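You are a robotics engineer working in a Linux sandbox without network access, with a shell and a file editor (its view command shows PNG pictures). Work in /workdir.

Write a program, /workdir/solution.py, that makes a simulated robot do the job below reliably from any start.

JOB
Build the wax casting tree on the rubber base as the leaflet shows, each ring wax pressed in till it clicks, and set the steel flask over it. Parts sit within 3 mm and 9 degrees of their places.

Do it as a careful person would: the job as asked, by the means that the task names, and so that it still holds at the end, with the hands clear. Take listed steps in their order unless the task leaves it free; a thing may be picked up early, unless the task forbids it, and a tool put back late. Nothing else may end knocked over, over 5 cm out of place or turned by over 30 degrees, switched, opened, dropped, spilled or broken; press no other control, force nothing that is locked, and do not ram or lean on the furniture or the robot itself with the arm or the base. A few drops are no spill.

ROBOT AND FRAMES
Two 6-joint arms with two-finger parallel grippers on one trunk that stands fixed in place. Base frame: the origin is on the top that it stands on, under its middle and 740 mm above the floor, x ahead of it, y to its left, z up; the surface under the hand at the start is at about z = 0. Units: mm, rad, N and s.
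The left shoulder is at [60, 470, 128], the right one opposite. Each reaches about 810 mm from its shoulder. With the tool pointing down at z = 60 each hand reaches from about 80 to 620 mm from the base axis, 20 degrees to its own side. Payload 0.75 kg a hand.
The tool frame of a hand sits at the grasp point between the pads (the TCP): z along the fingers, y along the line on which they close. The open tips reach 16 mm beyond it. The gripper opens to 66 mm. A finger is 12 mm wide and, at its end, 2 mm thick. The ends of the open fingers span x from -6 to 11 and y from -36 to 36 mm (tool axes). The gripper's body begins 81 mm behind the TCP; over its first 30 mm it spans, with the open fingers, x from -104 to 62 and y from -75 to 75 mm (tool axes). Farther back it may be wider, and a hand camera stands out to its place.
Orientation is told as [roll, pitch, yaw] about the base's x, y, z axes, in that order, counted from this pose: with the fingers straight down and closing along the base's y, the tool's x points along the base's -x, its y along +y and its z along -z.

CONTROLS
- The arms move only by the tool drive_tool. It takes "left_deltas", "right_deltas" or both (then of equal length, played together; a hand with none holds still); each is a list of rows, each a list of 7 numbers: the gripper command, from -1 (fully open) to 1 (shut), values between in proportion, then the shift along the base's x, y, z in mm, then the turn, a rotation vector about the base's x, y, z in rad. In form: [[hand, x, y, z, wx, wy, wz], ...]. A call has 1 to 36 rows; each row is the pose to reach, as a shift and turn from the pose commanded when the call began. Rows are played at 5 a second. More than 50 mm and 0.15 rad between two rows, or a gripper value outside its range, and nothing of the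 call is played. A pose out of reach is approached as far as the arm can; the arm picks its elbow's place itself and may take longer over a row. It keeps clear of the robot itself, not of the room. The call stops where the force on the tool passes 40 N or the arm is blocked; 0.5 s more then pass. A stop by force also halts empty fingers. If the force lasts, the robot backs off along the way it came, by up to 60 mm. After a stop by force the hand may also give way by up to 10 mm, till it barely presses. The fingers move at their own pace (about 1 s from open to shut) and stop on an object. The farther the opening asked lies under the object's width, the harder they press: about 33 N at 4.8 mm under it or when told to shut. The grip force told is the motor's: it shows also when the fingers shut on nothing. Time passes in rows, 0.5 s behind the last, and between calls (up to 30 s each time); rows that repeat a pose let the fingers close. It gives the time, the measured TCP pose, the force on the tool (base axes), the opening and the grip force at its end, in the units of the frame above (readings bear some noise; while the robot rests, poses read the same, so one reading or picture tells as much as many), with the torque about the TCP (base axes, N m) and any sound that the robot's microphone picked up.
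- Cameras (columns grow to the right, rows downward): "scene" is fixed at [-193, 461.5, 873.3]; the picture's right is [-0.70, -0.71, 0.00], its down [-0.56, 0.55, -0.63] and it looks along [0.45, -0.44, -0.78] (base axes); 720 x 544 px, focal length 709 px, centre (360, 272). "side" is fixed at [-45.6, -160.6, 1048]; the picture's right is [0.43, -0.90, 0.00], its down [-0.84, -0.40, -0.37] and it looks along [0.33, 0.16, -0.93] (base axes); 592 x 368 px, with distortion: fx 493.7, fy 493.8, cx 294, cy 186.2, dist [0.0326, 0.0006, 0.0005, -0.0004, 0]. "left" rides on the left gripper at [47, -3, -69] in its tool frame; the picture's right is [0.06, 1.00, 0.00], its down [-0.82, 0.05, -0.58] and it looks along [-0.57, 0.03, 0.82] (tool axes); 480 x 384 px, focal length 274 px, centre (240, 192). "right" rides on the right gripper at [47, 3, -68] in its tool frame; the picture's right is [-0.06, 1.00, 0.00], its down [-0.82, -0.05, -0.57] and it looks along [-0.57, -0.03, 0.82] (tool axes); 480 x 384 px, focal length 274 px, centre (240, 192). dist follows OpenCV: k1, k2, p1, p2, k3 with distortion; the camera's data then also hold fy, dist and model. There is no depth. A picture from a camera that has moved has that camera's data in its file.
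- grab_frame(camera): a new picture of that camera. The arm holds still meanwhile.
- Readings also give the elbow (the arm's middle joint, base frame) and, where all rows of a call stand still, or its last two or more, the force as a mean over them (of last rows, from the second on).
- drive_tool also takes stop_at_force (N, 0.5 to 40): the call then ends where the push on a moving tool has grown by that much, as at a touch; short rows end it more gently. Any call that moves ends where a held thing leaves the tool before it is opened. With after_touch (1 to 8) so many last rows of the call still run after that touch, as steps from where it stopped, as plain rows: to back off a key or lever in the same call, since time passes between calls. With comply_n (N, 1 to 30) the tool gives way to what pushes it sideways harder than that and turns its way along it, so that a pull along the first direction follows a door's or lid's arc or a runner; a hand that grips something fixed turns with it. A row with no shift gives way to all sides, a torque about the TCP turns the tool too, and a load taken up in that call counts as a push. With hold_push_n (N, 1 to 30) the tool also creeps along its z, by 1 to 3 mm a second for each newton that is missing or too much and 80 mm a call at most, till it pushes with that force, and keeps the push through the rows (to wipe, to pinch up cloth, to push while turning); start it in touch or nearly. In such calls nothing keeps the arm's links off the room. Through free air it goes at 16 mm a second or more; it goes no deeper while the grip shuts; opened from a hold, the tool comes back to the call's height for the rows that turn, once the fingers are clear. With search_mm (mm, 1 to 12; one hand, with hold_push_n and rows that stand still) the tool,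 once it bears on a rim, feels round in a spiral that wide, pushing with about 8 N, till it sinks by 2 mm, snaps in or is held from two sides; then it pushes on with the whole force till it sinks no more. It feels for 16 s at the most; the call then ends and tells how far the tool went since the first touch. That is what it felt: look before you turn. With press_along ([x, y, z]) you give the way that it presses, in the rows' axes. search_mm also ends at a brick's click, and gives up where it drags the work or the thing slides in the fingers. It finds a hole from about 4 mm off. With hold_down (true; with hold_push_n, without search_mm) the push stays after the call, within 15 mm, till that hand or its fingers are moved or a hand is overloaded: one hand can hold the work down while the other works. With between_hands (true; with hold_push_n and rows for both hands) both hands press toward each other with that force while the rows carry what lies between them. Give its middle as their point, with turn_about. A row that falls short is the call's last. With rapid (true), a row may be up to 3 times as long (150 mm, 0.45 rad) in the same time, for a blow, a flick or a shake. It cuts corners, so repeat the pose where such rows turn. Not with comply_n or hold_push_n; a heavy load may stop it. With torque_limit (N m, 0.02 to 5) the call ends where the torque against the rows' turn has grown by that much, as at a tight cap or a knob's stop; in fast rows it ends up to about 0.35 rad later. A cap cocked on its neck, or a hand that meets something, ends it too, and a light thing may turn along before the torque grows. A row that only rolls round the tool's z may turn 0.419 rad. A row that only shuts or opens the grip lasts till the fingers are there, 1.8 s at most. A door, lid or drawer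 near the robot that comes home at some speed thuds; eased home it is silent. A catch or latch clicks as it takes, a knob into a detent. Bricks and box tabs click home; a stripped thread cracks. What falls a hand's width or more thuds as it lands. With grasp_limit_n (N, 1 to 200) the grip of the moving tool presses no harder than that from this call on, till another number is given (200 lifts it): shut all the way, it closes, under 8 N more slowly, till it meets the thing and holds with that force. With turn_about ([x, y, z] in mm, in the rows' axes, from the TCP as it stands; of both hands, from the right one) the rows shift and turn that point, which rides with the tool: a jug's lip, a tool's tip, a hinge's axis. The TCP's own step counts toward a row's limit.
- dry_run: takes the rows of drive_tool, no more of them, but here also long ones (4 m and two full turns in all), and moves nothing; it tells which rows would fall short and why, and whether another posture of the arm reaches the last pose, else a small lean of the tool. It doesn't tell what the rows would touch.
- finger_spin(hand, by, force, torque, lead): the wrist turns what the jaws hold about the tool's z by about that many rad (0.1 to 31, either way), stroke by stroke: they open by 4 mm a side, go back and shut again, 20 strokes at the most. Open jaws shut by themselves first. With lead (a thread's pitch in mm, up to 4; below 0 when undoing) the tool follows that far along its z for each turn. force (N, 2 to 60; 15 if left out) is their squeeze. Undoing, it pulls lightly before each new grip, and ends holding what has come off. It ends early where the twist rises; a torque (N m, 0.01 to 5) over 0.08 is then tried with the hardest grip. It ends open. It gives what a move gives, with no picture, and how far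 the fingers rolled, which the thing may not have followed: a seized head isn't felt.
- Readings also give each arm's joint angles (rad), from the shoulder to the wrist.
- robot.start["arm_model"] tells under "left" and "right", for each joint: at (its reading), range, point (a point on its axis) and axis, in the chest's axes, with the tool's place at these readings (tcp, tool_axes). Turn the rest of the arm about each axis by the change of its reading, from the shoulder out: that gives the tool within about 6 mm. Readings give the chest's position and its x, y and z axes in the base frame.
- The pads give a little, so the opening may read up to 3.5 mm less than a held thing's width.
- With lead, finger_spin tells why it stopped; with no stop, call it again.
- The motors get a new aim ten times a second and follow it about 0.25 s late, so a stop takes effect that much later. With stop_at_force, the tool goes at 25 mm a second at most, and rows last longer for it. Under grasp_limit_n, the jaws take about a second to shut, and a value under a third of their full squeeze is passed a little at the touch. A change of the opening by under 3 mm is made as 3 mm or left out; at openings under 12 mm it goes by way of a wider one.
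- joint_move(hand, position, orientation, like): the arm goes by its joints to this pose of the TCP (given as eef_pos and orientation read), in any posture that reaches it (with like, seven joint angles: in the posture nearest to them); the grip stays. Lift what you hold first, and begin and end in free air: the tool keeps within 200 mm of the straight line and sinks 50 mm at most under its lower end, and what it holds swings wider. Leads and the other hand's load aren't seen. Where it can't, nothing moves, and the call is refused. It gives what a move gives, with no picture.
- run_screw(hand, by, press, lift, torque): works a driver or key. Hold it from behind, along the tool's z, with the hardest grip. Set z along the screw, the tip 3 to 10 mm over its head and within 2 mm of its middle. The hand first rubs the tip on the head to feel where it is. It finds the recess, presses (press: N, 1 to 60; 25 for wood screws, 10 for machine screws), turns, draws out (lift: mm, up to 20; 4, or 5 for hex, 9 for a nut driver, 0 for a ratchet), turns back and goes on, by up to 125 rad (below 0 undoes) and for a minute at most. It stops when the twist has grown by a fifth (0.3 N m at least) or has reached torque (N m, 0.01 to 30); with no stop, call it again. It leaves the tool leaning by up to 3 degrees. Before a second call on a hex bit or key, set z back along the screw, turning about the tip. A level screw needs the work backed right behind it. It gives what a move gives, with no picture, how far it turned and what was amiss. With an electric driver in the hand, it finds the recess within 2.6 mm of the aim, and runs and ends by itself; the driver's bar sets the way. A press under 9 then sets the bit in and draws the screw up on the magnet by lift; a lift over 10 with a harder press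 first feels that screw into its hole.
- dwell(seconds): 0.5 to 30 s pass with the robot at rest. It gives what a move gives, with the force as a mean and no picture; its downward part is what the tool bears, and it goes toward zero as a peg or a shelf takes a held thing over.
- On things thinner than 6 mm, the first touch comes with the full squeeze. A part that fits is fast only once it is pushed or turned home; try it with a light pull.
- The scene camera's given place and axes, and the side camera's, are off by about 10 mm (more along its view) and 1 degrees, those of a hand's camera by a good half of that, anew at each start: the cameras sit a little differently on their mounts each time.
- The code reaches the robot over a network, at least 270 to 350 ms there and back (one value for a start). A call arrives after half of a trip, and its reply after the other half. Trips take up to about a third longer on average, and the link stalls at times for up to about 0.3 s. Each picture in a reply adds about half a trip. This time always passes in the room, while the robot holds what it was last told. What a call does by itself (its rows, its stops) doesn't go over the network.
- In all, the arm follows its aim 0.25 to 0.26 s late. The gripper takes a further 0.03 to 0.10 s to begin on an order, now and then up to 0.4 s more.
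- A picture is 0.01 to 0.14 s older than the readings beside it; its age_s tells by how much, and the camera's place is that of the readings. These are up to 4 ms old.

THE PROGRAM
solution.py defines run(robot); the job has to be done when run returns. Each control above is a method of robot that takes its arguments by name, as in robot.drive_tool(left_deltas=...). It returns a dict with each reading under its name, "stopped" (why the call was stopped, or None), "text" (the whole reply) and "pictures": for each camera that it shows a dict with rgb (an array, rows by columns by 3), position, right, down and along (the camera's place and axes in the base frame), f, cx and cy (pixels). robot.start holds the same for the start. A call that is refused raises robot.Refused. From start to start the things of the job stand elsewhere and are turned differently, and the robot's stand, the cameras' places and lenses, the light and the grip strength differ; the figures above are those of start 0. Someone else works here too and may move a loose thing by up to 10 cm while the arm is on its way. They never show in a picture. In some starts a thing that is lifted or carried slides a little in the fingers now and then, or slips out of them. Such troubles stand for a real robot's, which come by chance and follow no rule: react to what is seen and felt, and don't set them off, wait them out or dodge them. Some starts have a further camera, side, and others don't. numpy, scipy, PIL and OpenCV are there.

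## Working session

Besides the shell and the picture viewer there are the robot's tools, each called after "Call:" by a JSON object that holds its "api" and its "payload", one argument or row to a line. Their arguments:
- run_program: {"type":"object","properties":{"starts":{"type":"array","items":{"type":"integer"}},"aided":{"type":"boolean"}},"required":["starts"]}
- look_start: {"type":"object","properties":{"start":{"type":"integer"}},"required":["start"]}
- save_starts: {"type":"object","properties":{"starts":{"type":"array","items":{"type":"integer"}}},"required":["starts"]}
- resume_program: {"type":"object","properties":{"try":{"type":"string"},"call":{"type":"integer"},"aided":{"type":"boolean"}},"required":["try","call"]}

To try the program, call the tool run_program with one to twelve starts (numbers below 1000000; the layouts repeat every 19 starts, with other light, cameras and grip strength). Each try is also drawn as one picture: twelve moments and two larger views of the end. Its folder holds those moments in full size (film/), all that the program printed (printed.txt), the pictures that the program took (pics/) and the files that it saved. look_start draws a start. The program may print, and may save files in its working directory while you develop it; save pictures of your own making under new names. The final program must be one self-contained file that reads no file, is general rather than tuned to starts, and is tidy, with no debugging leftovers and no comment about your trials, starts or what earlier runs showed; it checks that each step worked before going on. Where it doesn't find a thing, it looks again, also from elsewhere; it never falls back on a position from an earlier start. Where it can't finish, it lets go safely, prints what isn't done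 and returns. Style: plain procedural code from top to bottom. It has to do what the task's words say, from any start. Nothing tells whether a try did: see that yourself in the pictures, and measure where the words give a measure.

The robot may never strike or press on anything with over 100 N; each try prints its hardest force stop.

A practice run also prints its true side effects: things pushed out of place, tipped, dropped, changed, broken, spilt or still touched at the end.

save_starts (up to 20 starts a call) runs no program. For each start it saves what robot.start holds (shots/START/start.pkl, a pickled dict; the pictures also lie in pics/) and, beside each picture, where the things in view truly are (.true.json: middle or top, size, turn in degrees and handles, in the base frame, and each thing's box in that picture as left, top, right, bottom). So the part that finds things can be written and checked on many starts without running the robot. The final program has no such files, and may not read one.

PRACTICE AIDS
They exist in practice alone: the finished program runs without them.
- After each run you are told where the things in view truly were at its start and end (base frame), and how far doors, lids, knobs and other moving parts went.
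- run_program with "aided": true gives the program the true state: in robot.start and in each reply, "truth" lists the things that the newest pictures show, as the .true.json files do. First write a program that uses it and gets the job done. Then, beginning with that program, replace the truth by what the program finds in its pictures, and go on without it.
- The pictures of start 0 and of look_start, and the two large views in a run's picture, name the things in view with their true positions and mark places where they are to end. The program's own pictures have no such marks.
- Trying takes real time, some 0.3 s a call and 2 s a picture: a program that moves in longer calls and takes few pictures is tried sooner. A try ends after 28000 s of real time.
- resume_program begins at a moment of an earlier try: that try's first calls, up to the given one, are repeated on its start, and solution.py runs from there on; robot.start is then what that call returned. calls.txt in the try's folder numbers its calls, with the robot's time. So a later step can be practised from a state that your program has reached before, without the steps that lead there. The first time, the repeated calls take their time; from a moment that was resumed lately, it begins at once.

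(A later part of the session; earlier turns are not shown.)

View /workdir/pics/s261.png

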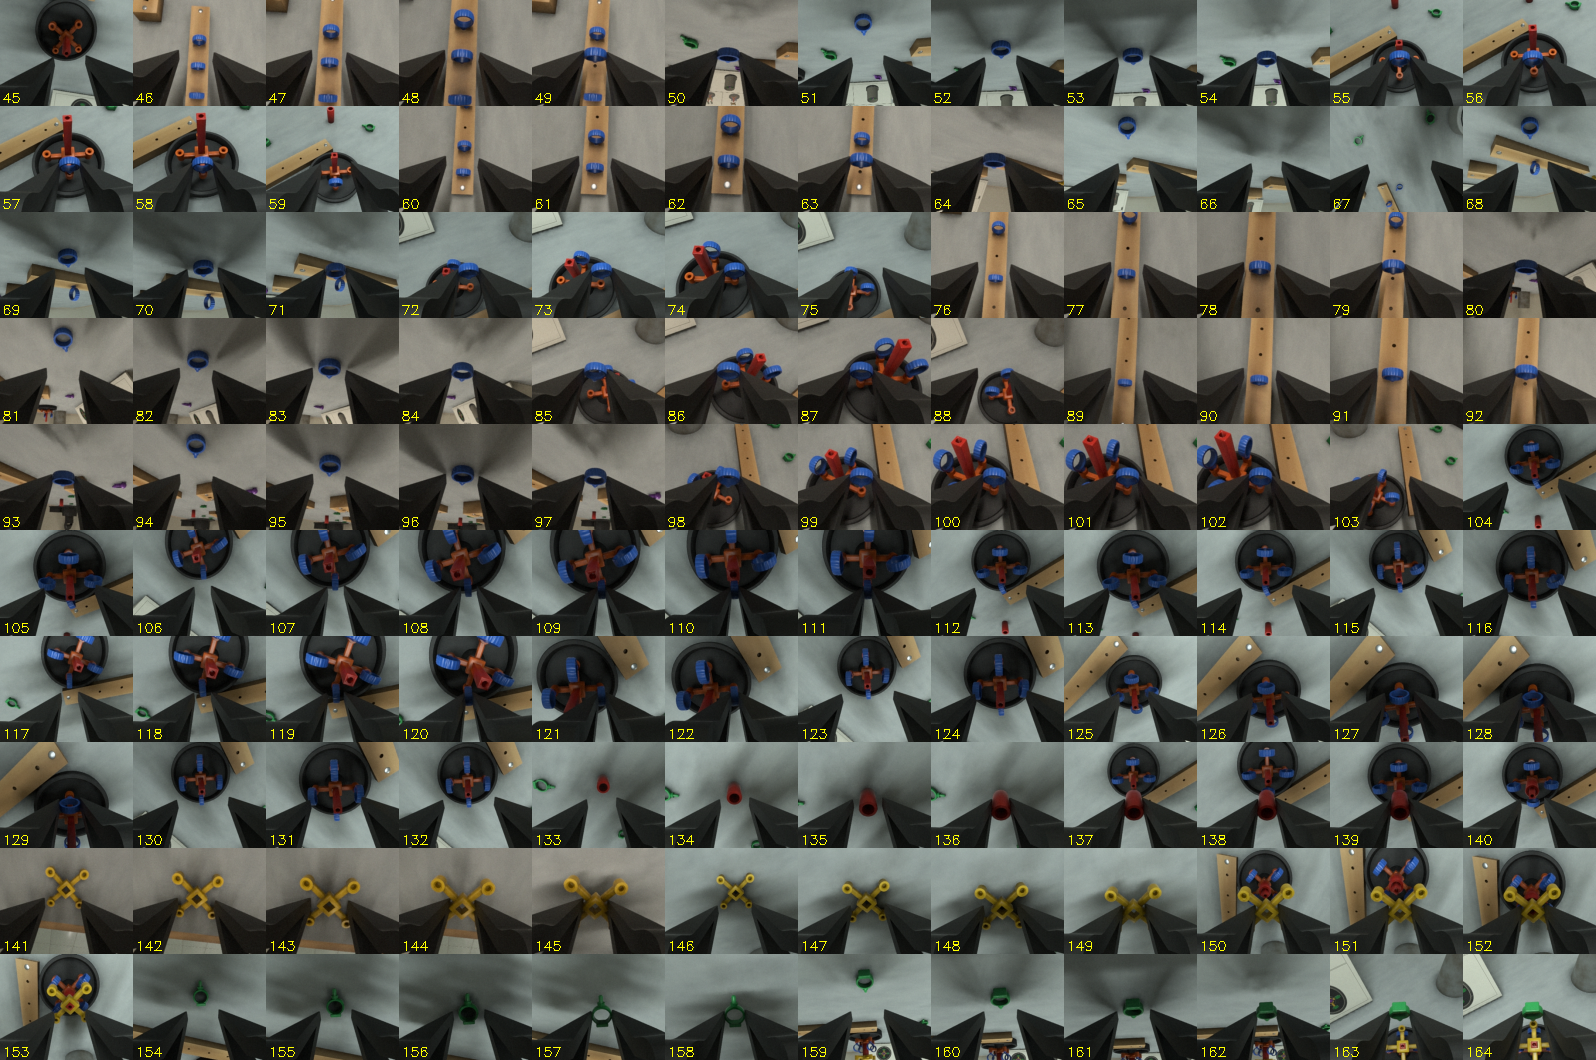

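View /workdir/pics/s263.png

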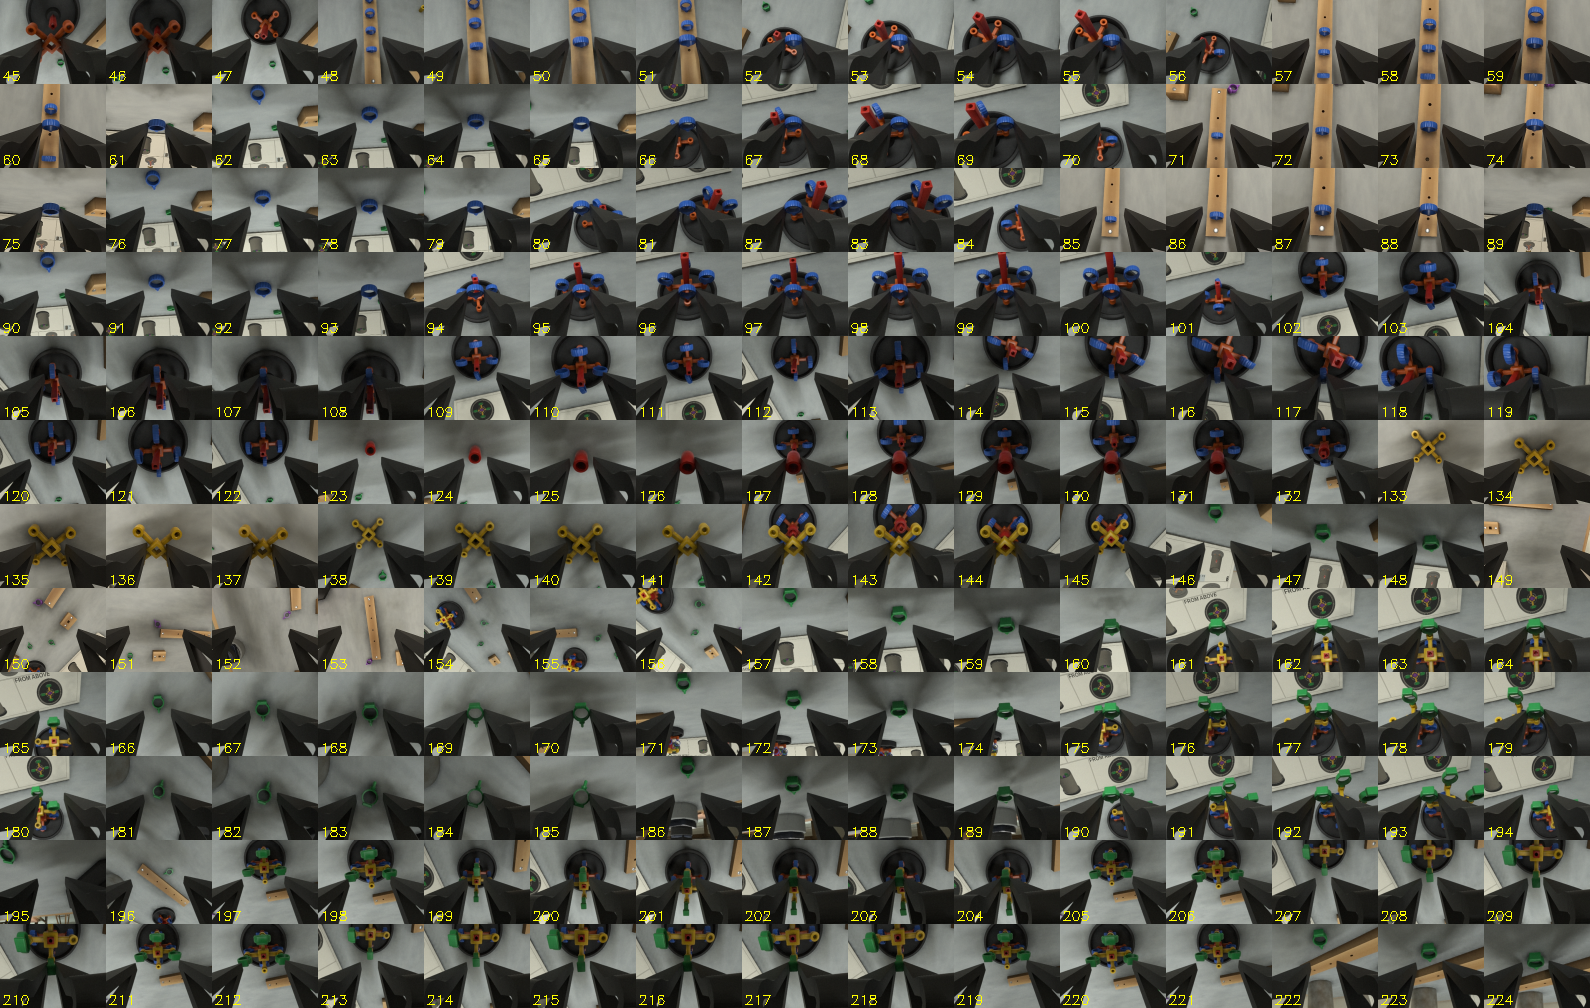

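```bash
cd /workdir && cmp solution.py runs/072_start263/solution.py && cmp solution.py runs/071_start251/solution.py && echo "same file as both batches"; grep -nE "open\(|pickle|truth|imwrite|imread|np\.load|\.save" solution.py; grep -nE "^(import|from) " solution.py; grep -n "print(" solution.py
```

```text
same file as both batches
9:from contextlib import suppress
10:from types import SimpleNamespace as Record
12:import cv2
13:import numpy as np
14:from scipy.spatial import cKDTree
15:from scipy.spatial.transform import Rotation
2322:            print(f'Setback: {trouble}.')
2338:            print(f'Setback: {trouble}.')
2344:    print(f'Not done; still to be seated: {", ".join(undone)}.' if undone else 'The tree stands in its flask.')
```

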